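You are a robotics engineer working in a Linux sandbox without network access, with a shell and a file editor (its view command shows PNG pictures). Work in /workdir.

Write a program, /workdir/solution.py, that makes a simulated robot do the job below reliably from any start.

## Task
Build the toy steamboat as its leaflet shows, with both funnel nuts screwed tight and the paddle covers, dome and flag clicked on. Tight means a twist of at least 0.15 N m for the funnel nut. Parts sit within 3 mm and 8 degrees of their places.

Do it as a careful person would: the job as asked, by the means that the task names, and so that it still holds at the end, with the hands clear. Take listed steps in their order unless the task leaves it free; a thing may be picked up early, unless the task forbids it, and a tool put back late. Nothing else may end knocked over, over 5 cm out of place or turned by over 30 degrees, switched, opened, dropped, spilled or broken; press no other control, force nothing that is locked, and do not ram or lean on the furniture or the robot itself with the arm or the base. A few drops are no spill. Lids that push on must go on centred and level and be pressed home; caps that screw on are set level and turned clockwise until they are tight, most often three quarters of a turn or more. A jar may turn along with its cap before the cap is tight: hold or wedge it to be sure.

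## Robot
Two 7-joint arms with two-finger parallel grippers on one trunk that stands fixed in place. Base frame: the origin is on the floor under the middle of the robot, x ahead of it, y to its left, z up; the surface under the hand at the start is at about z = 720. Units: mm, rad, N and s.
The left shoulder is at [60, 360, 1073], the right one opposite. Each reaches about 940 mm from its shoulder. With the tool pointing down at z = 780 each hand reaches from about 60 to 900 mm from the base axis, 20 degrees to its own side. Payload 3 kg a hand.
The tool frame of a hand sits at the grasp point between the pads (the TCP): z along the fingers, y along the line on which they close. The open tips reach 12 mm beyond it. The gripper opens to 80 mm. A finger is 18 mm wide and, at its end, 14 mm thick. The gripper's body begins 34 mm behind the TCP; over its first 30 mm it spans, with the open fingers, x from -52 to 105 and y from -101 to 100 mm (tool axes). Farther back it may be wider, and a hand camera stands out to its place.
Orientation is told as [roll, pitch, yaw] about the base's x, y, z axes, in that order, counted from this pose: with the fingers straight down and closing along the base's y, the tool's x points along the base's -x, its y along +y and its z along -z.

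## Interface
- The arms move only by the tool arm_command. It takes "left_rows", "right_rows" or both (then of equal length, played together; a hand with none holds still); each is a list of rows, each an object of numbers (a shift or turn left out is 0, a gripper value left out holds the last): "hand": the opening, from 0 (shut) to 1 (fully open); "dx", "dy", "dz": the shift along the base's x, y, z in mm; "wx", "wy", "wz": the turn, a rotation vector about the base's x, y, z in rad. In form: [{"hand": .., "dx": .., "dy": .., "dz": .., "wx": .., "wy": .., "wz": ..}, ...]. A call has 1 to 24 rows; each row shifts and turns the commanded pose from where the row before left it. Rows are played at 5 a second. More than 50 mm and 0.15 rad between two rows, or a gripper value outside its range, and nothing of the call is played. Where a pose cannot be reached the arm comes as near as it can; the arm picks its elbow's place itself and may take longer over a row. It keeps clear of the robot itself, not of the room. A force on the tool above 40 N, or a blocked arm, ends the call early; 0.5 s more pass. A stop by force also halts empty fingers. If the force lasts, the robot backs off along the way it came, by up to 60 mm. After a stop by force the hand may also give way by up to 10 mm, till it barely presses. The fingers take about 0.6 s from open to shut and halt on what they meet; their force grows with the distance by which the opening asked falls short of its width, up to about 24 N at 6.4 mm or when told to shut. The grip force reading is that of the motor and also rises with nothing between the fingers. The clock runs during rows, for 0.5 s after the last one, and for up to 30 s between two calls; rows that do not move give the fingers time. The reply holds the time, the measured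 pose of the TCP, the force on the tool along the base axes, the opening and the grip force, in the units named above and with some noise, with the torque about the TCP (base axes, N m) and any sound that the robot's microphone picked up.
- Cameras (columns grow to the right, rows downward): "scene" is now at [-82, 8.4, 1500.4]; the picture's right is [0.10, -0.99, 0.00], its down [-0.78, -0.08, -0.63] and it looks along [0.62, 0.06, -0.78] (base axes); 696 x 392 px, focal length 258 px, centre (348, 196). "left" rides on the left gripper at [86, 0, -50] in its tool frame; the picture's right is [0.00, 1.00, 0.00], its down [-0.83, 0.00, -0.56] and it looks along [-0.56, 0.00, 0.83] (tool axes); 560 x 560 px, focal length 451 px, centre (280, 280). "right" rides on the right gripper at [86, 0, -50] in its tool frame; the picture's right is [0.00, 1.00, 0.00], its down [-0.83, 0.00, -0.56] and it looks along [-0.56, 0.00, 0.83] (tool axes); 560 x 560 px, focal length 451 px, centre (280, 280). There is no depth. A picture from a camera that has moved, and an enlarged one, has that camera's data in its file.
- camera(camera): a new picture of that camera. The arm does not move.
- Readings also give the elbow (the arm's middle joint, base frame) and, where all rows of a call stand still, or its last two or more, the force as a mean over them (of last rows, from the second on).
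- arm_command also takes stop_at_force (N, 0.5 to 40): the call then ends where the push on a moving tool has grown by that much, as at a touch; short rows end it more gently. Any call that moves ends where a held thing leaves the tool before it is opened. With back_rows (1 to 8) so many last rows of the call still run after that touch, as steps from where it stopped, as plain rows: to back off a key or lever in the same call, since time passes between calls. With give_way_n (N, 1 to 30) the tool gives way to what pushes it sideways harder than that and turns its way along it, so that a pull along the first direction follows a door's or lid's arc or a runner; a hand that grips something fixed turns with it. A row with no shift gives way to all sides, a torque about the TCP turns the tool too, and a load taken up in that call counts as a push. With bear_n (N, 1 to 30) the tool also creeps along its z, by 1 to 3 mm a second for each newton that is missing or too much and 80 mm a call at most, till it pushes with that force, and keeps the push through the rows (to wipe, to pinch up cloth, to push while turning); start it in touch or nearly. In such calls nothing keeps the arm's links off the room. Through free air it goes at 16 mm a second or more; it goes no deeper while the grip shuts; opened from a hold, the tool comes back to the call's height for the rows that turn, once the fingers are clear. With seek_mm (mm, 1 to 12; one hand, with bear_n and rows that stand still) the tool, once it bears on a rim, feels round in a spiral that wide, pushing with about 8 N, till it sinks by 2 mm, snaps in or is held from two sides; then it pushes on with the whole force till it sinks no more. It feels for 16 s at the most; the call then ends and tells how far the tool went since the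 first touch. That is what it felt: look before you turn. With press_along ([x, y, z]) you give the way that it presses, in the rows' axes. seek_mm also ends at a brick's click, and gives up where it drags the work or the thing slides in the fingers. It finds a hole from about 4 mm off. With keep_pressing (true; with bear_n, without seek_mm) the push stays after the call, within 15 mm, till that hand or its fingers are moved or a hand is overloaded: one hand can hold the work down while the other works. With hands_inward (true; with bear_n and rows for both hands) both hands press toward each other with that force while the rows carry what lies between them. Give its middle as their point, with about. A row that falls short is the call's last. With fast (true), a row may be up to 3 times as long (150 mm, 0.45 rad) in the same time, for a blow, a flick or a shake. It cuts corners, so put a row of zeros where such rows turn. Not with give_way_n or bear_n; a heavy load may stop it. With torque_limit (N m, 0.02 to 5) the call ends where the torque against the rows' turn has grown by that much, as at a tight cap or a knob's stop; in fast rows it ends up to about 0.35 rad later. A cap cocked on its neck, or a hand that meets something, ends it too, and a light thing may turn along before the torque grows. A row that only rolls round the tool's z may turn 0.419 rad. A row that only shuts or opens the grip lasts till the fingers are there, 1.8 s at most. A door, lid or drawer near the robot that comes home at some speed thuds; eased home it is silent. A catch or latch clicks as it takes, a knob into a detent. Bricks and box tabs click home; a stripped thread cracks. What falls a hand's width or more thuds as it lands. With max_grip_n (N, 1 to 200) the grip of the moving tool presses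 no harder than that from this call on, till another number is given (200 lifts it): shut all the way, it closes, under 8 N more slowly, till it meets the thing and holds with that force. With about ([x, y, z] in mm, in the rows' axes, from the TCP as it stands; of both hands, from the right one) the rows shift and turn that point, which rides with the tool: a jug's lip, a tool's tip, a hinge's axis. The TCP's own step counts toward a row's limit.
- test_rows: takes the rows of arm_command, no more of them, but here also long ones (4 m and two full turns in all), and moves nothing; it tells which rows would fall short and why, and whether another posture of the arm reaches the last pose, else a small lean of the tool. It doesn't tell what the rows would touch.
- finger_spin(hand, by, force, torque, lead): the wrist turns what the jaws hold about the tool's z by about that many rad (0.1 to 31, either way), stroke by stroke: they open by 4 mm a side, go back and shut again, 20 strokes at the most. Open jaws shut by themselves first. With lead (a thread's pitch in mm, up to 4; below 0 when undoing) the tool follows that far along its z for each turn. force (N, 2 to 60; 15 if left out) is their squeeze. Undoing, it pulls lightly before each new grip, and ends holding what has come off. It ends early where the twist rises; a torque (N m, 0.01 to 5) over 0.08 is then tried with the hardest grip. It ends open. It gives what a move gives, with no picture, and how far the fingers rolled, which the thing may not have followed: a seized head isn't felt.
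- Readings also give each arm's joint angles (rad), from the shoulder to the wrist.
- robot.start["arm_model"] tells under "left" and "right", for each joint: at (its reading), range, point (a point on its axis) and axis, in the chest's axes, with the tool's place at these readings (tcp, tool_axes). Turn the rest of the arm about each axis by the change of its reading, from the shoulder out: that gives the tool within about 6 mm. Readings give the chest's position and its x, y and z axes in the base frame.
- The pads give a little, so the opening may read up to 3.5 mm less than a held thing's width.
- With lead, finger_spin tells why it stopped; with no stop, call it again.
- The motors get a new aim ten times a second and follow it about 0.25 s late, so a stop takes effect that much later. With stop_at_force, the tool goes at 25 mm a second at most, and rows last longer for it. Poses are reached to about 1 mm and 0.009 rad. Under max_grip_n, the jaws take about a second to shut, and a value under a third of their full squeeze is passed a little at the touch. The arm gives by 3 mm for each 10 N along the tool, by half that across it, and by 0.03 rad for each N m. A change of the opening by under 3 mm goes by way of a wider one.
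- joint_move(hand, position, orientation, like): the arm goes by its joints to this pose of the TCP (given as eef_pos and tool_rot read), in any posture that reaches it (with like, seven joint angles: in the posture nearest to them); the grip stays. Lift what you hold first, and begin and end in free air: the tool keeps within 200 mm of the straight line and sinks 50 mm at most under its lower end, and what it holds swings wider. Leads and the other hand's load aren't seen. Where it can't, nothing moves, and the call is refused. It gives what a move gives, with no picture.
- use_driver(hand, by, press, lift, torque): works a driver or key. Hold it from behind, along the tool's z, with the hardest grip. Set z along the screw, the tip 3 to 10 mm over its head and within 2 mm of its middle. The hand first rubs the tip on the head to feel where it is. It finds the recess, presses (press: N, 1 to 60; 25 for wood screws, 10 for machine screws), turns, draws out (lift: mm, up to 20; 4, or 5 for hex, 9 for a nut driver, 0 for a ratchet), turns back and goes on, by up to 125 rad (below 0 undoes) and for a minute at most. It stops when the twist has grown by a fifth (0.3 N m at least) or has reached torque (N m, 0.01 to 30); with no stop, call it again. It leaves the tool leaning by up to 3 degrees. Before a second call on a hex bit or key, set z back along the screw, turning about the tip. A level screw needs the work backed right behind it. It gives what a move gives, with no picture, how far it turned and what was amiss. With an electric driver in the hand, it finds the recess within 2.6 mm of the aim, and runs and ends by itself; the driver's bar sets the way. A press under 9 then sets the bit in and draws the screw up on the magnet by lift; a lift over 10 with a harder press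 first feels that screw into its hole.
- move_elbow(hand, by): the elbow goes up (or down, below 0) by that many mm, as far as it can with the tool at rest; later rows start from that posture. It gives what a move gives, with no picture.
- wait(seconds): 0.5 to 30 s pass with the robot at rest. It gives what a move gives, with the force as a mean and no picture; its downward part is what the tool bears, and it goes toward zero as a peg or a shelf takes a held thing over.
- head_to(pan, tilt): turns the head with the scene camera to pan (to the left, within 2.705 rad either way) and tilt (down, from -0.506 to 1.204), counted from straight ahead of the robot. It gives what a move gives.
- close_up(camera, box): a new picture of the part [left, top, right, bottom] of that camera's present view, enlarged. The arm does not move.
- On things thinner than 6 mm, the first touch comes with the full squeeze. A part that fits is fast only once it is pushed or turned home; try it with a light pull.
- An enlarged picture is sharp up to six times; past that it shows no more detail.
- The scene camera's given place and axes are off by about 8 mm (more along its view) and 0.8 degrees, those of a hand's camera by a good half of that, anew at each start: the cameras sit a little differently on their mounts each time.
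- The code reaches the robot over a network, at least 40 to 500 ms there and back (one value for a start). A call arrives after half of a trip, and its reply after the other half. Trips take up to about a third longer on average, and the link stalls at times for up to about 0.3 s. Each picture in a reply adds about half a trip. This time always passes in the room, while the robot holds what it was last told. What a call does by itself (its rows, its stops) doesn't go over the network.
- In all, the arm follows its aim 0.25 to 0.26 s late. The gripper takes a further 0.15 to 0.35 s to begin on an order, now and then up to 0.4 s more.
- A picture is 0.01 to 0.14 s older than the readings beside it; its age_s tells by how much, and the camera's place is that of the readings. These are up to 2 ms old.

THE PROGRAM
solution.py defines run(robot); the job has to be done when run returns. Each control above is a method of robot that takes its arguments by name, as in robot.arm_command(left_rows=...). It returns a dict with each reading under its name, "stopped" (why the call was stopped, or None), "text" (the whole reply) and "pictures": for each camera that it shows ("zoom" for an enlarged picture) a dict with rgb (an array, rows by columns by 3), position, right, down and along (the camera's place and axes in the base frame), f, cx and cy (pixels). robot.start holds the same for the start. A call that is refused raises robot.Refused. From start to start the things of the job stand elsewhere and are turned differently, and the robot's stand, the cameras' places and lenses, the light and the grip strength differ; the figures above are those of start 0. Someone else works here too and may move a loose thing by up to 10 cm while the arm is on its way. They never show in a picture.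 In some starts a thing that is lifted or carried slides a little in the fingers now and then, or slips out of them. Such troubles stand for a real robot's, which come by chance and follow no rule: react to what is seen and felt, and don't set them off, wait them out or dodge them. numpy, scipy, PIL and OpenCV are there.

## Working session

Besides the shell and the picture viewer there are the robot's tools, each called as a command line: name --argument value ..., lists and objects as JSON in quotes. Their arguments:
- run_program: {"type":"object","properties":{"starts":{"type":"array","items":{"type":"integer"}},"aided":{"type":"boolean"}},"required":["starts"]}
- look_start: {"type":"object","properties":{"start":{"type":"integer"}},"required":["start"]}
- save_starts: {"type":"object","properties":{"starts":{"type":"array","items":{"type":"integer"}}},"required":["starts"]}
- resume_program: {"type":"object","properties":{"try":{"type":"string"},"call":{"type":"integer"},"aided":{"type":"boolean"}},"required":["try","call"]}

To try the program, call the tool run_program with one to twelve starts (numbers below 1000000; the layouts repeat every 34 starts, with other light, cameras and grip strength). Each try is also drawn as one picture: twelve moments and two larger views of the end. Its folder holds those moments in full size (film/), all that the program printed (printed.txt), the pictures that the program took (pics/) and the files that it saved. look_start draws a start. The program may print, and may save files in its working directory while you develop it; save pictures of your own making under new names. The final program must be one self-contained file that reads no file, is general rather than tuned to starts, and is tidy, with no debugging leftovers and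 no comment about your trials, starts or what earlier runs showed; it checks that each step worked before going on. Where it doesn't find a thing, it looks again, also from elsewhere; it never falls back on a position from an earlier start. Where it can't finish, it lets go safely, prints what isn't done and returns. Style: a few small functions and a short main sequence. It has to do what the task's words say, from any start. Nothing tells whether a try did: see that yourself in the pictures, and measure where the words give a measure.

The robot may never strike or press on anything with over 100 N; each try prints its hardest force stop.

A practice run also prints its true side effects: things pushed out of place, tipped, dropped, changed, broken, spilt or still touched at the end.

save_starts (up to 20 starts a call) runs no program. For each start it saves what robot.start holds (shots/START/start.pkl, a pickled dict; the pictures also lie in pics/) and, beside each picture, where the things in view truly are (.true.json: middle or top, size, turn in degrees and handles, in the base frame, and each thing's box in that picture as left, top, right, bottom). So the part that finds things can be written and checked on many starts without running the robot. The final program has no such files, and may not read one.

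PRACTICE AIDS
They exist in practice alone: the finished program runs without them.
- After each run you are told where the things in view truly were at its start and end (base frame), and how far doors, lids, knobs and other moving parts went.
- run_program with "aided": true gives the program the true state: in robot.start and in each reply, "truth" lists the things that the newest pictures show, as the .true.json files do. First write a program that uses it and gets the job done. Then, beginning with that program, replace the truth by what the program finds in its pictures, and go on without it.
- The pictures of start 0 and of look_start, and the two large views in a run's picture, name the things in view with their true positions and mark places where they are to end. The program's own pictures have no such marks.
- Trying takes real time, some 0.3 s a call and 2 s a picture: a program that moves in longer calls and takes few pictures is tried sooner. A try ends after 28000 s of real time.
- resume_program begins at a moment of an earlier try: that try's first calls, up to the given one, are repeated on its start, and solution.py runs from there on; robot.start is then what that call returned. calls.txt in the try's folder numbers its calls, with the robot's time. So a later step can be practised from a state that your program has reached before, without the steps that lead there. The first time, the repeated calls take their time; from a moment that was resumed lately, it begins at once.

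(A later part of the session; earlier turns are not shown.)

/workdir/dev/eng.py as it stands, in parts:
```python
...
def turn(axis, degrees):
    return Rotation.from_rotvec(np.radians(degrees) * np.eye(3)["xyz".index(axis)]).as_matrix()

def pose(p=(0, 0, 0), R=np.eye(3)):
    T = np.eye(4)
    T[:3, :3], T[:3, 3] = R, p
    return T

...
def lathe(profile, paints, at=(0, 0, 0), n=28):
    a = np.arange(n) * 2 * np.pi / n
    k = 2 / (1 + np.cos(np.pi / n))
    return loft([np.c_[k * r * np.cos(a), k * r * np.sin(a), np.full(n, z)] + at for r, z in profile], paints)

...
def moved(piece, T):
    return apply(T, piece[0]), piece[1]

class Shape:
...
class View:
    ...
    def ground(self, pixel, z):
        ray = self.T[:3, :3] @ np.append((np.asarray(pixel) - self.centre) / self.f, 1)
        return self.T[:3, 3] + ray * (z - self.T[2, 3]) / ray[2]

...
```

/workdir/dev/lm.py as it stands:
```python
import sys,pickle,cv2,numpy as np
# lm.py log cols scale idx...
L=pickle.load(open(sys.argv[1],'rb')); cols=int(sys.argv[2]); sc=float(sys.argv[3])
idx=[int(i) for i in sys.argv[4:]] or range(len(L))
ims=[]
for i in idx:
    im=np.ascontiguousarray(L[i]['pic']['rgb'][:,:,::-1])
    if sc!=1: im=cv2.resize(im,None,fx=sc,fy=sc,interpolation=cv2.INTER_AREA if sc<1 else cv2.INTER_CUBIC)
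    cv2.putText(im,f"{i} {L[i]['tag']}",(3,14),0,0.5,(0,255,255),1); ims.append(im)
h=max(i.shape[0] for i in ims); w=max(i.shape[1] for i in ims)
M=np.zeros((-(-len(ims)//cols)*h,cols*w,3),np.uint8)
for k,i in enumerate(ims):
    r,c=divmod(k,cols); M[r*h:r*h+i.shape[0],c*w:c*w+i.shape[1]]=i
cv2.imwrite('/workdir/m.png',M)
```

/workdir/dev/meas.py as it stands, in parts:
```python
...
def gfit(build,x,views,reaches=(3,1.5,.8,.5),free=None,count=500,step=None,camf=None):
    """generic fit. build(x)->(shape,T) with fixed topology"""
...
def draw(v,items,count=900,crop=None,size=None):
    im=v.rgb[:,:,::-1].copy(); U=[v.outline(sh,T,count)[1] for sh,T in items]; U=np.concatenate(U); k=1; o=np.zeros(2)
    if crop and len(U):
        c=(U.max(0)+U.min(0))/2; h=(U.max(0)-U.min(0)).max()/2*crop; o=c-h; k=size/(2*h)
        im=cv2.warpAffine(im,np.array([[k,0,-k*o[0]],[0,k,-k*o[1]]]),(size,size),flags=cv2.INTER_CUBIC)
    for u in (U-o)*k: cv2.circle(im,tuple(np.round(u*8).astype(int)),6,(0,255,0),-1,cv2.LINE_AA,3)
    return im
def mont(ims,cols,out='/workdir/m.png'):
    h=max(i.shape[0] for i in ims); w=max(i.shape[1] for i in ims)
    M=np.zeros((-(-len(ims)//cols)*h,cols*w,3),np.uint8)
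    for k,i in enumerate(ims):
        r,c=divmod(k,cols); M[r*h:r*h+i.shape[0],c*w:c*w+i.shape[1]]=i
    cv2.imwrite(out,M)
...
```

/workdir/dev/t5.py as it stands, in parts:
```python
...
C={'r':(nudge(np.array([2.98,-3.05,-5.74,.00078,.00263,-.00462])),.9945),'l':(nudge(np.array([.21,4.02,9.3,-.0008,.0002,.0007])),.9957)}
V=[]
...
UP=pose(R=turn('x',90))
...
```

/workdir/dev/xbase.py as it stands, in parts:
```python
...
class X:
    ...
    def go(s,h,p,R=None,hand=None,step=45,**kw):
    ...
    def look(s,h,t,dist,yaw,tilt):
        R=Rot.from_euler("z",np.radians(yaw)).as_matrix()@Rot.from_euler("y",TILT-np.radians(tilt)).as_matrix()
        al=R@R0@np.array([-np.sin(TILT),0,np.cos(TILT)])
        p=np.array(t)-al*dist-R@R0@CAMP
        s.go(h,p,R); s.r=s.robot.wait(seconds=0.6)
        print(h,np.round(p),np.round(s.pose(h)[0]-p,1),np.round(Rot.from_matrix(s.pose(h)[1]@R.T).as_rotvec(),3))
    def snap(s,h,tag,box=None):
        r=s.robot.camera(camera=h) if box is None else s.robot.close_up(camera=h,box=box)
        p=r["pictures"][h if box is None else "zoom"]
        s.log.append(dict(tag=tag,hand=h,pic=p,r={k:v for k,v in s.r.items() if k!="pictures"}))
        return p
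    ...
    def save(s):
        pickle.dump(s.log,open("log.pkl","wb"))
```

run_program --starts '[0]'

```text
start 0: the program ran to its end; ended at 45 s after 34 calls; force stops 0; side effects: none; picture: runs/007_start0/film.png
truly, at the start (base frame, mm): ballast weight middle [431.0, -114.0, 740.0], turned -81.0 degrees; steamboat cabin middle [495.0, 65.0, 743.0], turned -88.0 degrees; cabin roof middle [411.0, 60.0, 741.0], turned -90.0 degrees; steamboat funnel middle [361.0, 150.0, 737.0], turned 162.0 degrees; paddle wheel middle [500.0, 306.0, 759.0], turned -90.0 degrees; steamboat funnel middle [394.0, 456.0, 737.0], turned 0.0 degrees; paddle wheel middle [420.0, 306.0, 759.0], turned -90.0 degrees; steamboat wheelhouse middle [359.0, 284.0, 748.0], turned -77.0 degrees; steamboat mast middle [680.0, -190.0, 768.0], turned -90.0 degrees; orange lifebuoy middle [420.0, -26.0, 734.0], turned 83.0 degrees; white lifebuoy middle [445.0, -342.0, 725.0], turned -175.0 degrees; purple lifebuoy middle [566.0, -305.0, 725.0], turned 128.0 degrees; duck captain middle [790.0, -192.0, 741.0], turned 107.0 degrees; funnel nut middle [479.0, 186.0, 736.0], turned -76.0 degrees; paddle cover middle [554.0, 333.0, 741.0], turned -86.0 degrees; funnel nut middle [374.0, -126.0, 733.0], turned -131.0 degrees
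truly, at the end (base frame, mm): ballast weight middle [431.0, -114.0, 740.0], turned -81.0 degrees; steamboat cabin middle [495.0, 65.0, 743.0], turned -88.0 degrees; cabin roof middle [411.0, 60.0, 741.0], turned -90.0 degrees; steamboat funnel middle [361.0, 150.0, 737.0], turned 162.0 degrees; paddle wheel middle [500.0, 306.0, 759.0], turned -90.0 degrees; steamboat funnel middle [394.0, 456.0, 737.0], turned 0.0 degrees; paddle wheel middle [420.0, 306.0, 759.0], turned -90.0 degrees; steamboat wheelhouse middle [359.0, 284.0, 748.0], turned -77.0 degrees; steamboat mast middle [680.0, -190.0, 768.0], turned -90.0 degrees; orange lifebuoy middle [420.0, -26.0, 734.0], turned 83.0 degrees; white lifebuoy middle [445.0, -342.0, 725.0], turned -175.0 degrees; purple lifebuoy middle [566.0, -305.0, 725.0], turned 128.0 degrees; duck captain middle [790.0, -192.0, 741.0], turned 107.0 degrees; funnel nut middle [479.0, 186.0, 736.0], turned -76.0 degrees; paddle cover middle [554.0, 333.0, 741.0], turned -86.0 degrees; funnel nut middle [374.0, -126.0, 733.0], turned -131.0 degrees
{'stopped': None, 'text': 'left hand would fall short: row 2, 3 (row 2: joint 4 at its end (1 is at the shoulder); short by 24.0 mm and 0.0 rad; no clear posture reaches the last pose from here)', 'left hand would fall short': 'row 2, 3 (row 2: joint 4 at its end (1 is at the shoulder); short by 24.0 mm and 0.0 rad; no clear posture reaches the last pose from here)', 'pictures': {}}
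left [ 540.  169. 1098.] [-0.5  0.1  0.5] [ 0.007 -0.001 -0.001]
wheel [563.2, 94.7, 778.6] [-0.1, -0.4, 1.4] [0.01, -0.02, 0.03] height above deck 14.2
STOP stopped in row 6 (right hand): the force on the tool changed by as much as was asked; the commanded pose now lies on the row's line, as far along as the tool got
ballast [630.5, 95.1, 801.8] [0.1, -0.2, -0.2] [0.05, 0.02, -0.02] height above deck 37.4
STOP stopped in row 3 (right hand): the force on the tool changed by as much as was asked; the commanded pose now lies on the row's line, as far along as the tool got
ballast15 [629.7, 96.1, 816.8] [-0.5, 0.9, 0.4] [0.02, -0.02, 0.0] height above deck 52.4
STOP stopped in row 4 (right hand): the force on the tool changed by as much as was asked; the commanded pose now lies on the row's line, as far along as the tool got
ballast-15 [629.0, 96.2, 814.3] [0.3, 0.9, -0.6] [-0.04, -0.03, -0.02] height above deck 49.9
time_s: 45.4
left_eef_pos: [500.9, 400.8, 1048.7]
left_tool_rot: [-0.002, -0.005, -1.573]
left_force: [0.1, -0.5, -0.3]
left_wrist_torque: [-0.03, 0.03, -0.01]
left_opening: 79.8
left_grasp_force: 0.0
left_joint angles: [-0.087, -0.288, -0.007, 2.443, 0.003, 0.988, -1.667]
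left_elbow: [46.8, 362.4, 1398.0]
right_eef_pos: [629.8, 95.4, 869.1]
right_tool_rot: [0.002, -0.265, 1.571]
right_force: [1.2, 0.5, -0.7]
right_wrist_torque: [0.01, 0.04, 0.0]
right_opening: 31.4
right_grasp_force: 0.1
right_joint angles: [0.237, 0.792, 0.485, 1.587, -0.182, 0.686, -0.871]
right_elbow: [320.4, -259.1, 1242.6]
right joints allow a turn about the tool's z of: [3.316, -3.142]
chest position: [0.3, -0.0, 1072.9]
chest axes: [[1.0, 0.0, -0.0001], [0.0, 1.0, -0.0001], [0.0001, 0.0001, 1.0]]
head pan, tilt: [0.103, 0.894]
```

```bash
cd /workdir; python3 dev/lm.py runs/007_start0/log.pkl 3 0.9; cat runs/007_start0/calls.txt | tr '\n' ';'
```

```text
1 0.1 s test_rows;2 1.4 s arm_command;3 4.4 s arm_command;4 6.4 s arm_command;5 7.5 s wait;6 7.7 s camera;7 7.9 s close_up;8 10.9 s arm_command;9 11.0 s close_up;10 14.5 s arm_command;11 14.5 s close_up;12 17.0 s arm_command;13 17.1 s close_up;14 19.1 s arm_command;15 22.1 s arm_command;16 23.2 s wait;17 24.2 s arm_command;18 26.6 s arm_command;19 27.9 s arm_command;20 28.9 s arm_command;21 30.0 s wait;22 30.9 s arm_command;23 32.8 s arm_command;24 33.8 s arm_command;25 34.8 s arm_command;26 35.9 s wait;27 37.0 s arm_command;28 38.4 s arm_command;29 39.3 s arm_command;30 40.8 s arm_command;31 41.9 s wait;32 42.9 s arm_command;33 44.4 s arm_command;34 45.4 s arm_command;
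```

View /workdir/m.png

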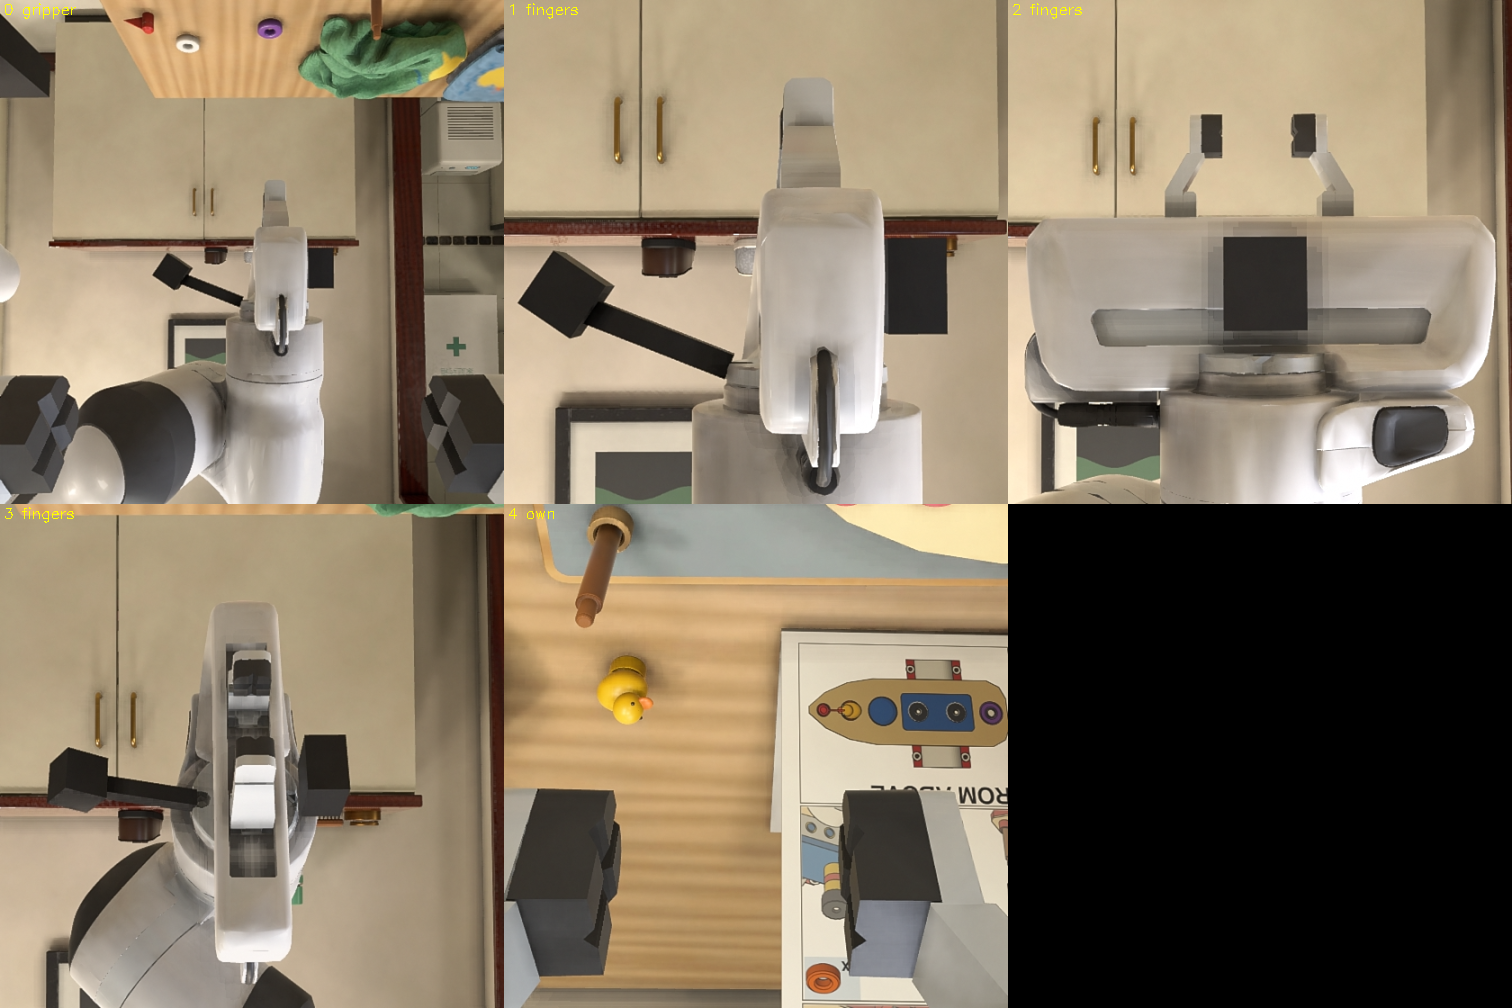

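```bash
cd /workdir/dev
cat > t6.py <<'EOF'
from t5 import *
import t5
L=pickle.load(open('/workdir/runs/007_start0/log.pkl','rb'))
c,k=C['l']; v=View(L[1]['pic'],c); v.f*=k
def plane(v,uv,axis,val):
    o=v.T[:3,3]; d=v.ground(uv,0)-o; return o+d*(val-o[axis])/d[axis]
off=np.array([2.8,-.3,1.5]); tcp=np.array(L[1]['r']['right_eef_pos'])
for n,uv,dy in (('tip',(785,78),30),('tip',(830,78),30),('cam',(556,251),13),('cam',(607,283),13),('cam',(518,297),13),('cam',(574,337),13),('bar',(600,303),5),('bar',(735,354),5),('block',(947,238),17),('block',(947,333),17),('body',(763,192),98),('body',(880,192),98),('body',(762,400),98),('body',(884,400),98),('wrist',(693,405),0),('wrist',(921,405),0)):
    print(n,plane(v,(np.array(uv)-[504,0])/.9,1,tcp[1]+dy)+off-tcp)
v=View(L[2]['pic'],c); v.f*=k; tcp=np.array(L[2]['r']['right_eef_pos']); print(L[2]['r']['right_opening'])
for n,uv,dy in (('tipin',(1222,115),9),('tipout',(1190,115),9),('knee',(1190,152),9),('flare',(1166,190),9),('base',(1166,216),9),('padend',(1222,158),9),('tipin2',(1292,114),9),('block',(1224,237),52),('block',(1307,237),52),('link7',(1474,420),0),('link7',(1470,398),0)):
    print(n,plane(v,(np.array(uv)-[1008,0])/.9,1,tcp[1]+dy)+off-tcp)
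# wheel with stand
vs=[V[i] for i in (25,26,27)]
def wheel(R,w,t,al,sx,g,sw,sz):
    return Shape(*[moved(p,UP) for p in [lathe([(0,-w),(R,-w),(R,t-w),(0,t-w)],'green'),lathe([(0,w-t),(R,w-t),(R,w),(0,w)],'green'),lathe([(0,-al),(2.5,-al),(2.5,al),(0,al)],'white',n=12)]],
      *[box(*sorted((3.3*k,sx*k)),*sorted((g*s,sw*s)),-30,sz,'wood') for k in (1,-1) for s in (1,-1)])
mk=lambda x:pose(x[:3],turn('z',x[3]))
x=np.array([418.5,306.8,757.2,90,24,8,1.6,14,29,9.5,15.5,5])
x,q=gfit(lambda x:(wheel(*x[4:]),mk(x)),x,vs,(2,1.5,1,.7,.5,.3)); print(x,q)
ims=[draw(v,[(wheel(*x[4:]),mk(x))],500,1.1,400) for v in vs]
def buoy(ro,ri,h,e):
    a=np.linspace(0,2*np.pi,17)+np.pi/16; s=lambda u:np.sign(u)*abs(u)**e
    return Shape(lathe(list(zip((ro+ri)/2+(ro-ri)/2*s(np.sin(a)),h/2-h/2*s(np.cos(a)))),'white'))
vs=[V[7],V[8]]; x,q=gfit(lambda x:(buoy(*x[3:]),pose(x[:3])),[446,-341.8,720.2,17.4,7.3,11,.6],vs,(1,.7,.5,.3),free=[0,1,2,3,4,6]); print(x,q)
ims+=[draw(vs[1],[(buoy(*x[3:]),pose(x[:3]))],300,1.1,400)]
L=pickle.load(open('/workdir/runs/005_start0/log.pkl','rb')); c,k=C['r']
W=[View(l['pic'],c) for l in L[:44:4]]
for v in W: v.f*=k
print('leaflet',[plane(W[1],uv,2,721) for uv in ((121,355),(545,357))])
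print('board',plane(W[4],(182,300),2,729),plane(V[2],(30,77),2,729),plane(V[2],(300,35),2,729),plane(V[2],(8,300),2,729),plane(V[25],(300,25),2,729),plane(V[25],(503,300),2,729),plane(V[14],(400,325),2,729))
mont(ims,4)
EOF
python3 t6.py
```

```text
tip [ -6.63  29.7  -12.51]
tip [  9.67  29.7  -12.49]
cam [-92.59  12.7   49.48]
cam [-73.29  12.7   61.56]
cam [-106.76   12.7    66.8 ]
cam [-85.58  12.7   81.83]
bar [-77.16   4.7   69.21]
bar [-25.22   4.7   88.81]
block [54.17 16.7  44.91]
block [53.83 16.7  80.28]
body [-15.42  97.7   35.77]
body [18.39 97.7  35.79]
body [-15.79  97.7   95.52]
body [19.15 97.7  95.55]
wrist [-41.62  -0.3  108.86]
wrist [ 46.93  -0.3  108.96]
31.4
tipin [-14.31   8.7  -11.4 ]
tipout [-28.37   8.7  -11.41]
knee [-28.37   8.7    4.95]
flare [-38.87   8.7   21.67]
base [-38.86   8.7   33.08]
padend [-14.34   8.7    7.6 ]
tipin2 [ 16.46   8.7  -11.82]
block [-14.08  51.7   44.69]
block [17.87 51.7  44.72]
link7 [ 97.4   -0.3  123.21]
link7 [ 95.76  -0.3  113.51]
[418.52 305.87 757.13  90.48  23.54   8.01  -0.05  14.03  27.88   9.55  15.42   5.86] (np.float64(0.3980095050656772), np.float64(0.1332867543184175))
[ 446.12 -341.75  719.95   17.71    7.26   11.      0.48] (np.float64(0.7091520147621586), np.float64(0.09211365120968058))
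leaflet [array([ 761.79, -100.02,  721.  ]), array([767.67, 323.76, 721.  ])]
board [717.19  68.06 729.  ] [ 387.33 -222.3   729.  ] [ 381.09 -183.08  729.  ] [ 422.04 -227.71  729.  ] [379.13 310.62 729.  ] [432.41 351.04 729.  ] [ 718.54 -154.83  729.  ]
```

View /workdir/m.png

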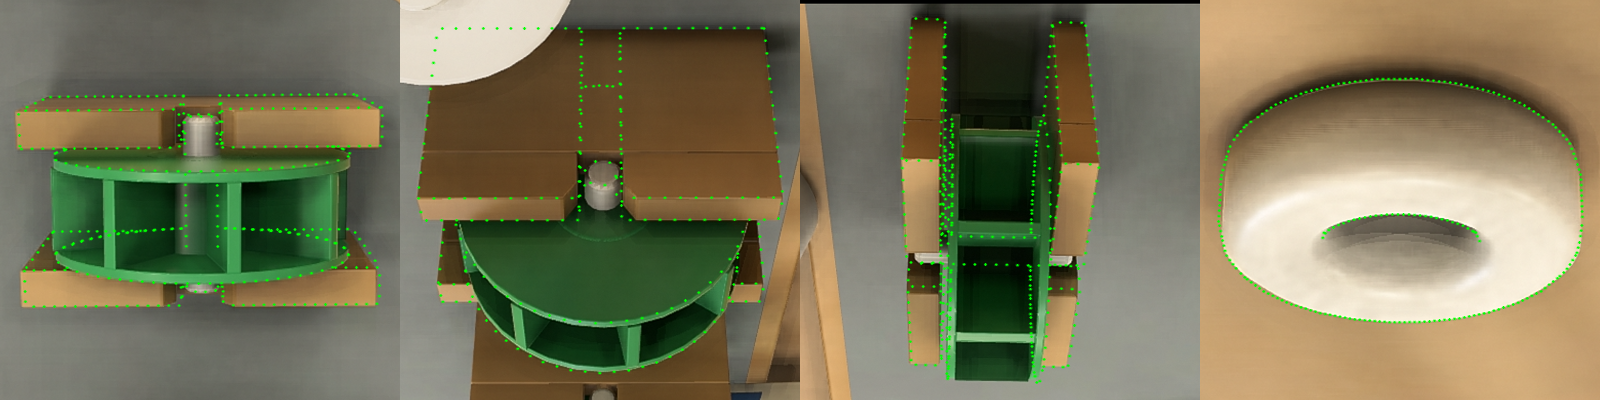

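```bash
cd /workdir
cat dev/xbase.py > solution.py; cat >> solution.py <<'EOF'
def run(robot):
    x=X(robot)
    Z=lambda a:Rot.from_euler("z",a,degrees=True).as_matrix()
    roof=[t for t in robot.start["truth"] if t["name"]=="cabin roof"][0]["centre"]
    O=np.array([roof[0]+217,roof[1]+36,764.])
    x.go("left",[450,500,1050],Z(-45)); x.go("right",[450,-500,1050],Z(45))
    p=robot.start["pictures"]["scene"]
    def px(P):
        d=np.array(P)-p["position"]; return np.array([d@p["right"],d@p["down"]])/(d@p["along"])*p["f"]+[p["cx"],p["cy"]]
    x.snap("scene","wide")
    for X0,X1 in ((-420,90),(30,540)):
        for Y0,Y1 in ((-320,-50),(-110,230)):
            U=np.array([px(O+[Y,-Xx,z]) for Xx in (X0,X1) for Y in (Y0,Y1) for z in (-44,0)])
            x.snap("scene","tile",[float(v) for v in np.r_[np.clip(U.min(0),0,[696,392]),np.clip(U.max(0),0,[696,392])]])
    for h,s in (("right",1),("left",-1)):
        for yaw,tilt,d,at in ((5,35,340,40),(80,50,290,20),(165,20,320,40),(90,10,215,20)):
            x.look(h,O+[0,-at,0],d,s*yaw,tilt); x.snap(h,"cal")
        x.go(h,[450,-s*500,1050],Z(s*45))
    x.log.append(dict(O=O,truth=robot.start["truth"]))
    x.save()
EOF
```

```text
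(no output)
```

run_program --starts '[6,10,14,19]' --aided true

```text
start 6: the program ran to its end; ended at 58 s after 33 calls; force stops 0; side effects: none; picture: runs/008_start6/film.png
truly, at the start (base frame, mm): ballast weight middle [354.0, -176.0, 734.0], turned 87.0 degrees; steamboat cabin middle [495.0, 65.0, 743.0], turned -88.0 degrees; cabin roof middle [411.0, 60.0, 741.0], turned -90.0 degrees; steamboat funnel middle [434.0, 398.0, 737.0], turned 119.0 degrees; paddle wheel middle [500.0, 306.0, 759.0], turned -90.0 degrees; steamboat funnel middle [500.0, 397.0, 737.0], turned -13.0 degrees; paddle wheel middle [420.0, 306.0, 759.0], turned -90.0 degrees; steamboat wheelhouse middle [385.0, 240.0, 753.0], turned -173.0 degrees; steamboat mast middle [680.0, -190.0, 768.0], turned -90.0 degrees; orange lifebuoy middle [462.0, -314.0, 725.0], turned -180.0 degrees; white lifebuoy middle [490.0, -115.0, 734.0], turned -90.0 degrees; purple lifebuoy middle [402.0, -306.0, 725.0], turned 63.0 degrees; duck captain middle [791.0, -224.0, 741.0], turned 105.0 degrees; funnel nut middle [508.0, 205.0, 736.0], turned -157.0 degrees; paddle cover middle [574.0, 360.0, 739.0], turned 98.0 degrees; funnel nut middle [639.0, -202.0, 736.0], turned -124.0 degrees
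truly, at the end (base frame, mm): ballast weight middle [354.0, -176.0, 734.0], turned 87.0 degrees; steamboat cabin middle [495.0, 65.0, 743.0], turned -88.0 degrees; cabin roof middle [411.0, 60.0, 741.0], turned -90.0 degrees; steamboat funnel middle [434.0, 398.0, 737.0], turned 119.0 degrees; paddle wheel middle [500.0, 306.0, 759.0], turned -90.0 degrees; steamboat funnel middle [500.0, 397.0, 737.0], turned -13.0 degrees; paddle wheel middle [420.0, 306.0, 759.0], turned -90.0 degrees; steamboat wheelhouse middle [385.0, 240.0, 753.0], turned -173.0 degrees; steamboat mast middle [680.0, -190.0, 768.0], turned -90.0 degrees; orange lifebuoy middle [462.0, -314.0, 725.0], turned -180.0 degrees; white lifebuoy middle [490.0, -115.0, 734.0], turned -90.0 degrees; purple lifebuoy middle [402.0, -306.0, 725.0], turned 63.0 degrees; duck captain middle [791.0, -224.0, 741.0], turned 105.0 degrees; funnel nut middle [508.0, 205.0, 736.0], turned -157.0 degrees; paddle cover middle [574.0, 360.0, 739.0], turned 98.0 degrees; funnel nut middle [639.0, -202.0, 736.0], turned -124.0 degrees
right [520.  47. 994.] [ 1.3  1.  -1.6] [-0.     0.005 -0.002]
right [606. -48. 926.] [-2.  -0.   2.5] [-0.001 -0.004 -0.001]
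right [665.  46. 995.] [ 0.5 -1.1 -0.5] [-0.004  0.004  0.001]
right [628.  97. 895.] [0.2 0.3 1.2] [-0.006 -0.005 -0.004]
left [520.  65. 994.] [-2.6  1.5  0.6] [-0.003  0.     0.001]
left [606. 200. 926.] [-0.1 -2.  -1.2] [ 0.008 -0.005  0.004]
left [665.  66. 995.] [0.8 0.7 0.8] [0.001 0.007 0.001]
left [628.  55. 895.] [-1.5  0.4 -1.2] [ 0.004  0.008 -0.003]

start 10: the program ran to its end; ended at 51 s after 33 calls; force stops 0; side effects: none; picture: runs/008_start10/film.png
truly, at the start (base frame, mm): ballast weight middle [254.0, 109.0, 734.0], turned 95.0 degrees; steamboat cabin middle [328.0, -175.0, 743.0], turned 178.0 degrees; cabin roof middle [311.0, 10.0, 741.0], turned -90.0 degrees; steamboat funnel middle [445.0, 399.0, 737.0], turned -113.0 degrees; paddle wheel middle [400.0, 256.0, 759.0], turned -90.0 degrees; steamboat funnel middle [297.0, 169.0, 746.0], turned 64.0 degrees; paddle wheel middle [320.0, 256.0, 759.0], turned -90.0 degrees; steamboat wheelhouse middle [332.0, 108.0, 753.0], turned -41.0 degrees; steamboat mast middle [580.0, -240.0, 768.0], turned -90.0 degrees; orange lifebuoy middle [468.0, -188.0, 734.0], turned 51.0 degrees; white lifebuoy middle [277.0, -249.0, 733.0], turned -60.0 degrees; purple lifebuoy middle [471.0, -358.0, 725.0], turned -28.0 degrees; duck captain middle [365.0, -109.0, 750.0], turned -99.0 degrees; funnel nut middle [390.0, -42.0, 736.0], turned 106.0 degrees; paddle cover middle [480.0, 261.0, 741.0], turned 131.0 degrees; funnel nut middle [460.0, -267.0, 736.0], turned -149.0 degrees
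truly, at the end (base frame, mm): ballast weight middle [254.0, 109.0, 734.0], turned 95.0 degrees; steamboat cabin middle [328.0, -175.0, 743.0], turned 178.0 degrees; cabin roof middle [311.0, 10.0, 741.0], turned -90.0 degrees; steamboat funnel middle [445.0, 399.0, 737.0], turned -113.0 degrees; paddle wheel middle [400.0, 256.0, 759.0], turned -90.0 degrees; steamboat funnel middle [297.0, 169.0, 746.0], turned 64.0 degrees; paddle wheel middle [320.0, 256.0, 759.0], turned -90.0 degrees; steamboat wheelhouse middle [332.0, 108.0, 753.0], turned -41.0 degrees; steamboat mast middle [580.0, -240.0, 768.0], turned -90.0 degrees; orange lifebuoy middle [468.0, -188.0, 734.0], turned 51.0 degrees; white lifebuoy middle [277.0, -249.0, 733.0], turned -60.0 degrees; purple lifebuoy middle [471.0, -358.0, 725.0], turned -28.0 degrees; duck captain middle [365.0, -109.0, 750.0], turned -99.0 degrees; funnel nut middle [390.0, -42.0, 736.0], turned 106.0 degrees; paddle cover middle [480.0, 261.0, 741.0], turned 131.0 degrees; funnel nut middle [460.0, -267.0, 736.0], turned -149.0 degrees
right [420.  -3. 994.] [ 0.2 -1.1 -0.6] [ 0.005  0.004 -0.   ]
right [506. -98. 926.] [ 1.1  0.8 -0.1] [ 0.005 -0.004 -0.006]
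right [565.  -4. 995.] [-0.3  1.3  1.2] [-0.005  0.001  0.002]
right [528.  47. 895.] [-1.4 -0.   0.8] [0.001 0.    0.003]
left [420.  15. 994.] [ 0.1  2.  -0.8] [-0.003 -0.007 -0.002]
left [506. 150. 926.] [ 0.6 -0.7  0.7] [ 0.006 -0.003  0.002]
left [565.  16. 995.] [ 0.5  0.2 -1. ] [ 0.002  0.007 -0.002]
left [528.   5. 895.] [-1.3  0.4 -0.5] [ 0.009 -0.002  0.001]

start 14: the program ran to its end; ended at 56 s after 33 calls; force stops 0; side effects: none; picture: runs/008_start14/film.png
truly, at the start (base frame, mm): ballast weight middle [368.0, 118.0, 735.0], turned 3.0 degrees; steamboat cabin middle [398.0, -304.0, 743.0], turned -178.0 degrees; cabin roof middle [411.0, -40.0, 741.0], turned -90.0 degrees; steamboat funnel middle [363.0, -173.0, 731.0], turned 89.0 degrees; paddle wheel middle [500.0, 206.0, 759.0], turned -90.0 degrees; steamboat funnel middle [429.0, 290.0, 737.0], turned 98.0 degrees; paddle wheel middle [420.0, 206.0, 759.0], turned -90.0 degrees; steamboat wheelhouse middle [480.0, 125.0, 753.0], turned -59.0 degrees; steamboat mast middle [680.0, -290.0, 768.0], turned -90.0 degrees; orange lifebuoy middle [729.0, -315.0, 731.0], turned 23.0 degrees; white lifebuoy middle [512.0, -147.0, 734.0], turned 69.0 degrees; purple lifebuoy middle [607.0, -231.0, 734.0], turned -1.0 degrees; duck captain middle [663.0, -329.0, 750.0], turned 44.0 degrees; funnel nut middle [487.0, -429.0, 727.0], turned 10.0 degrees; paddle cover middle [588.0, 222.0, 741.0], turned -120.0 degrees; funnel nut middle [365.0, 58.0, 727.0], turned 75.0 degrees
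truly, at the end (base frame, mm): ballast weight middle [368.0, 118.0, 735.0], turned 3.0 degrees; steamboat cabin middle [398.0, -304.0, 743.0], turned -178.0 degrees; cabin roof middle [411.0, -40.0, 741.0], turned -90.0 degrees; steamboat funnel middle [363.0, -173.0, 731.0], turned 89.0 degrees; paddle wheel middle [500.0, 206.0, 759.0], turned -90.0 degrees; steamboat funnel middle [429.0, 290.0, 737.0], turned 98.0 degrees; paddle wheel middle [420.0, 206.0, 759.0], turned -90.0 degrees; steamboat wheelhouse middle [480.0, 125.0, 753.0], turned -59.0 degrees; steamboat mast middle [680.0, -290.0, 768.0], turned -90.0 degrees; orange lifebuoy middle [729.0, -315.0, 731.0], turned 23.0 degrees; white lifebuoy middle [512.0, -147.0, 734.0], turned 69.0 degrees; purple lifebuoy middle [607.0, -231.0, 734.0], turned -1.0 degrees; duck captain middle [663.0, -329.0, 750.0], turned 44.0 degrees; funnel nut middle [487.0, -429.0, 727.0], turned 10.0 degrees; paddle cover middle [588.0, 222.0, 741.0], turned -120.0 degrees; funnel nut middle [365.0, 58.0, 727.0], turned 75.0 degrees
right [520. -53. 994.] [ 0.  -1.3  0.2] [ 0.005  0.    -0.003]
right [ 606. -148.  926.] [-0.4  2.7 -0.2] [-0.005 -0.006 -0.002]
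right [665. -54. 995.] [-0.8 -1.4 -0.2] [-0.    -0.     0.001]
right [628.  -3. 895.] [ 0.5  0.9 -0.5] [0.    0.006 0.002]
left [520. -35. 994.] [1.8 3.3 1.3] [-0.002  0.005  0.   ]
left [606. 100. 926.] [-0.7 -3.1 -1.1] [-0.002 -0.004  0.   ]
left [665. -34. 995.] [-0.1 -0.3  0.4] [0.004 0.005 0.001]
left [628. -45. 895.] [ 0.5  1.1 -0.3] [ 0.007 -0.006 -0.001]

start 19: the program ran to its end; ended at 48 s after 33 calls; force stops 0; side effects: none; picture: runs/008_start19/film.png
truly, at the start (base frame, mm): ballast weight middle [483.0, -409.0, 731.0], turned -84.0 degrees; steamboat cabin middle [495.0, -35.0, 743.0], turned -88.0 degrees; cabin roof middle [411.0, -40.0, 741.0], turned -90.0 degrees; steamboat funnel middle [364.0, -129.0, 737.0], turned 155.0 degrees; paddle wheel middle [500.0, 206.0, 759.0], turned -90.0 degrees; steamboat funnel middle [469.0, 88.0, 746.0], turned -161.0 degrees; paddle wheel middle [420.0, 206.0, 759.0], turned -90.0 degrees; steamboat wheelhouse middle [552.0, 321.0, 739.0], turned 6.0 degrees; steamboat mast middle [680.0, -290.0, 768.0], turned -90.0 degrees; orange lifebuoy middle [574.0, -289.0, 734.0], turned -86.0 degrees; white lifebuoy middle [583.0, -406.0, 725.0], turned -98.0 degrees; purple lifebuoy middle [376.0, -306.0, 733.0], turned -70.0 degrees; duck captain middle [631.0, -368.0, 733.0], turned 164.0 degrees; funnel nut middle [506.0, -337.0, 733.0], turned 72.0 degrees; paddle cover middle [501.0, 338.0, 732.0], turned -95.0 degrees; funnel nut middle [384.0, 63.0, 736.0], turned -3.0 degrees
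truly, at the end (base frame, mm): ballast weight middle [483.0, -409.0, 731.0], turned -84.0 degrees; steamboat cabin middle [495.0, -35.0, 743.0], turned -88.0 degrees; cabin roof middle [411.0, -40.0, 741.0], turned -90.0 degrees; steamboat funnel middle [364.0, -129.0, 737.0], turned 155.0 degrees; paddle wheel middle [500.0, 206.0, 759.0], turned -90.0 degrees; steamboat funnel middle [469.0, 88.0, 746.0], turned -161.0 degrees; paddle wheel middle [420.0, 206.0, 759.0], turned -90.0 degrees; steamboat wheelhouse middle [552.0, 321.0, 739.0], turned 6.0 degrees; steamboat mast middle [680.0, -290.0, 768.0], turned -90.0 degrees; orange lifebuoy middle [574.0, -289.0, 734.0], turned -86.0 degrees; white lifebuoy middle [583.0, -406.0, 725.0], turned -98.0 degrees; purple lifebuoy middle [376.0, -306.0, 733.0], turned -70.0 degrees; duck captain middle [631.0, -368.0, 733.0], turned 164.0 degrees; funnel nut middle [506.0, -337.0, 733.0], turned 72.0 degrees; paddle cover middle [501.0, 338.0, 732.0], turned -95.0 degrees; funnel nut middle [384.0, 63.0, 736.0], turned -3.0 degrees
right [520. -53. 994.] [-1.9  1.9  2. ] [ 0.    -0.003 -0.005]
right [ 606. -148.  926.] [ 1.  -0.9 -0.7] [-0.002 -0.002 -0.003]
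right [665. -54. 995.] [-1.4  2.   0.2] [ 0.001 -0.003  0.004]
right [628.  -3. 895.] [ 0.6 -0.4  0.1] [ 0.     0.005 -0.003]
left [520. -35. 994.] [-1.3  0.5 -5.1] [-0.004 -0.004  0.002]
left [606. 100. 926.] [-2.5  2.   2.7] [-0.001 -0.004 -0.003]
left [665. -34. 995.] [1.1 0.3 1.1] [-0.001 -0.002  0.001]
left [628. -45. 895.] [-0.2 -0.4  1.1] [-0.005 -0.005 -0.   ]
```

```bash
cd /workdir
python3 - <<'EOF'
import sys; sys.path.insert(0,'dev')
from meas import *
ims=[]
for s,idx in ((6,(3,4)),(10,(1,3)),(14,(3,4)),(19,(1,3))):
    L=pickle.load(open(f'runs/008_start{s}/log.pkl','rb'))
    print(s,L[0]['pic']['f'],[L[i]['pic']['f'] for i in range(1,5)],L[5]['pic']['f'])
    ims+=[L[i]['pic']['rgb'][:,:,::-1] for i in idx]
mont(ims,2)
EOF
```

```text
6 252.3 [1132.9, 1271.3, 1045.5, 1163.6] 450.9
10 248.6 [1014.1, 1130.4, 1060.1, 1195.6] 450.9
14 318.0 [1054.5, 1180.3, 1130.2, 1283.6] 450.9
19 289.1 [1102.0, 1282.6, 1111.2, 1285.0] 450.9
```

View /workdir/m.png

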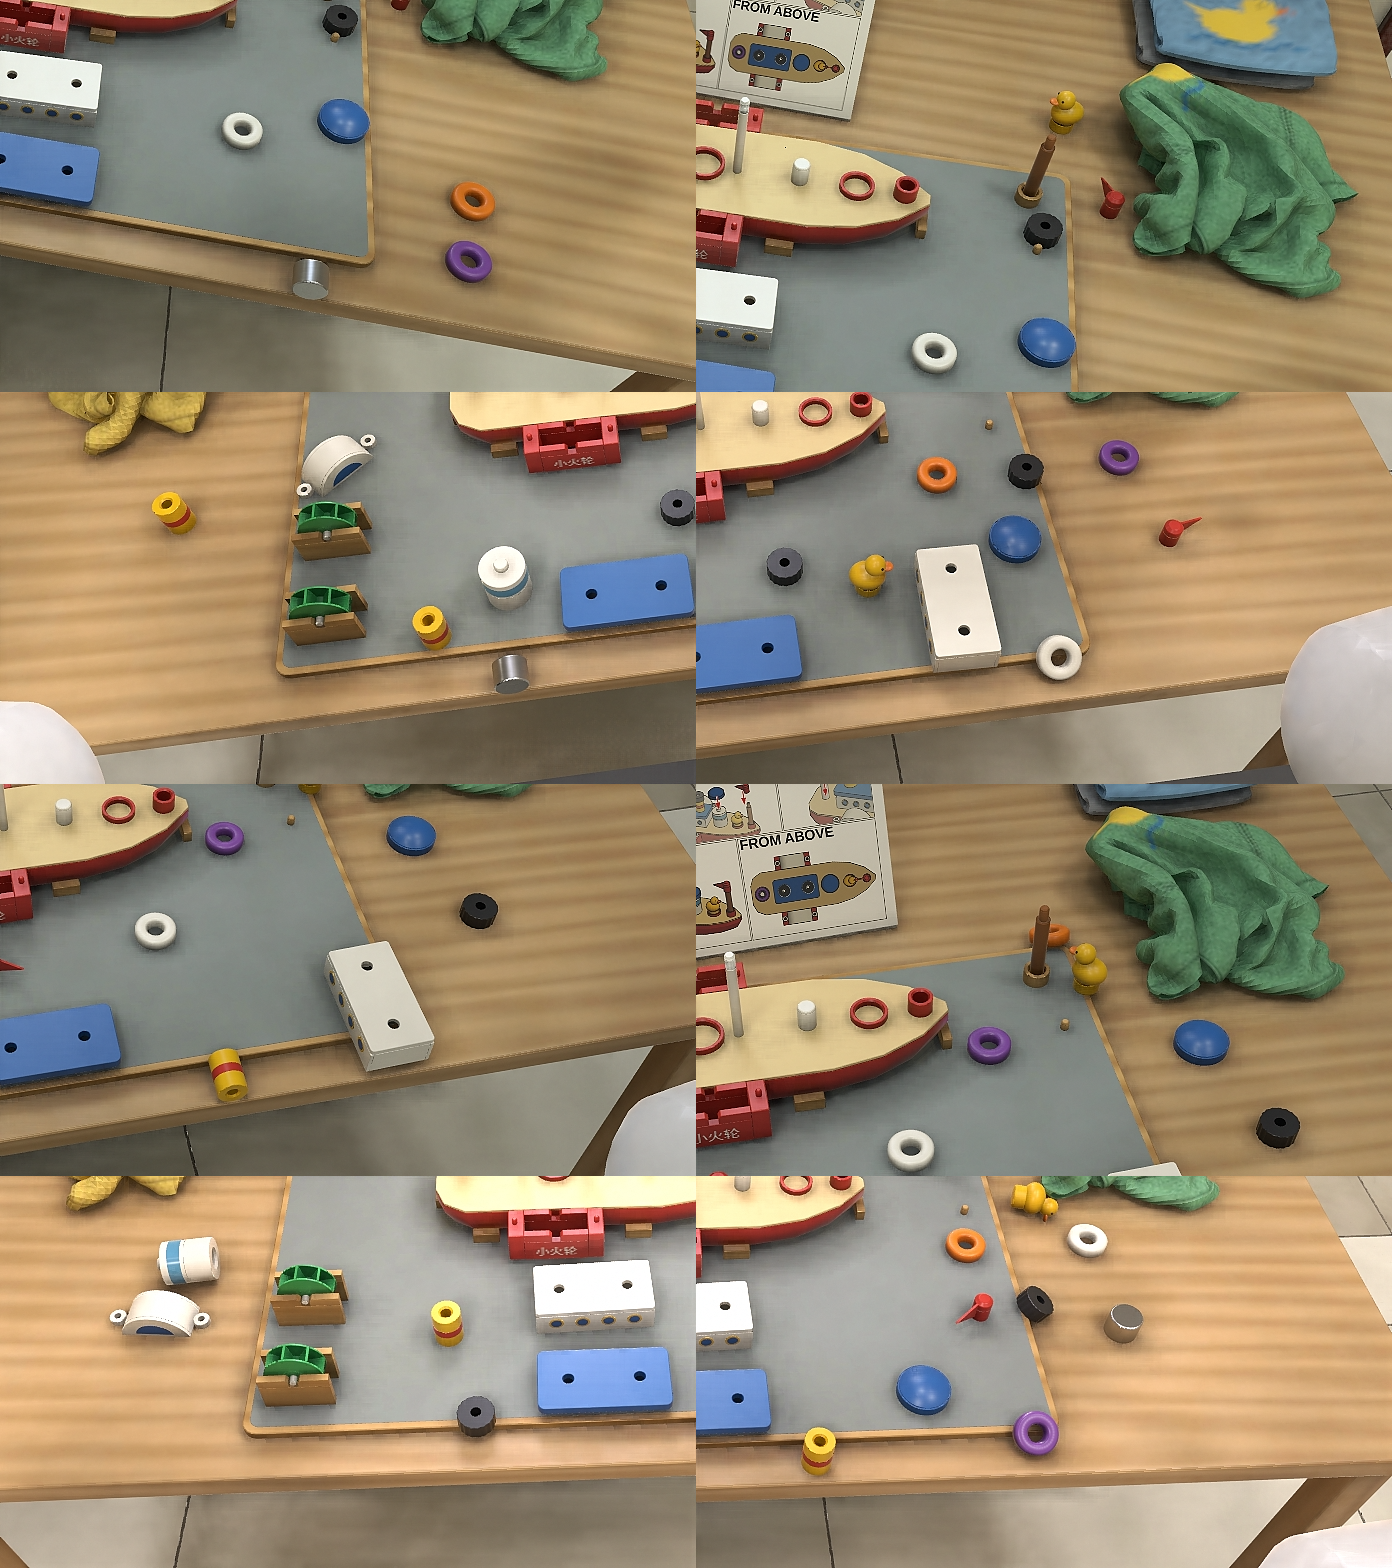

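```bash
cd /workdir; cat dev/xbase.py > solution.py; cat >> solution.py <<'EOF'
def run(robot):
    np.set_printoptions(suppress=True,precision=2)
    x=X(robot)
    Z=lambda a:Rot.from_euler("z",a,degrees=True).as_matrix()
    h="right"
    cmd=list(x.pose(h))
    def err(p,R): 
        q,S=x.pose(h); return np.r_[q-p,Rot.from_matrix(S@R.T).as_rotvec()*1000]
    def step(d,w,n,**kw):
        cmd[0]=cmd[0]+d; cmd[1]=Rot.from_rotvec(w).as_matrix()@cmd[1]
        x.r=robot.arm_command(right_rows=[dict(zip(("dx","dy","dz","wx","wy","wz"),np.r_[d,w]/n))]*n,**kw)
    for P,R in ((np.array([560,0,960.]),Z(90)),(np.array([630,-60,960.]),Z(80))):
        step(P-cmd[0],Rot.from_matrix(R@cmd[1].T).as_rotvec(),12); print("arrive",err(P,R))
        for i in range(2):
            x.r=robot.wait(seconds=.5); print(" wait",err(P,R))
        for i in range(4):
            e=err(P,R); step(-e[:3],-e[3:]/1000,1); print(" corr",err(P,R),"vs cmd",err(*cmd))
        for dz,n in ((-2,1),(-3,2),(-5,2),(-10,3),(-20,4),(20,1),(-8,4)):
            P=P+[0,0,dz]; step(np.array([0,0,dz]),np.zeros(3),n,stop_at_force=4); print(" down",dz,err(P,R),"vs cmd",err(*cmd),x.r["time_s"],x.r["right_force"])
        for i in range(3):
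            e=err(P,R); step(-e[:3],-e[3:]/1000,1); print(" corr",err(P,R),"vs cmd",err(*cmd))
EOF
```

```text
(no output)
```

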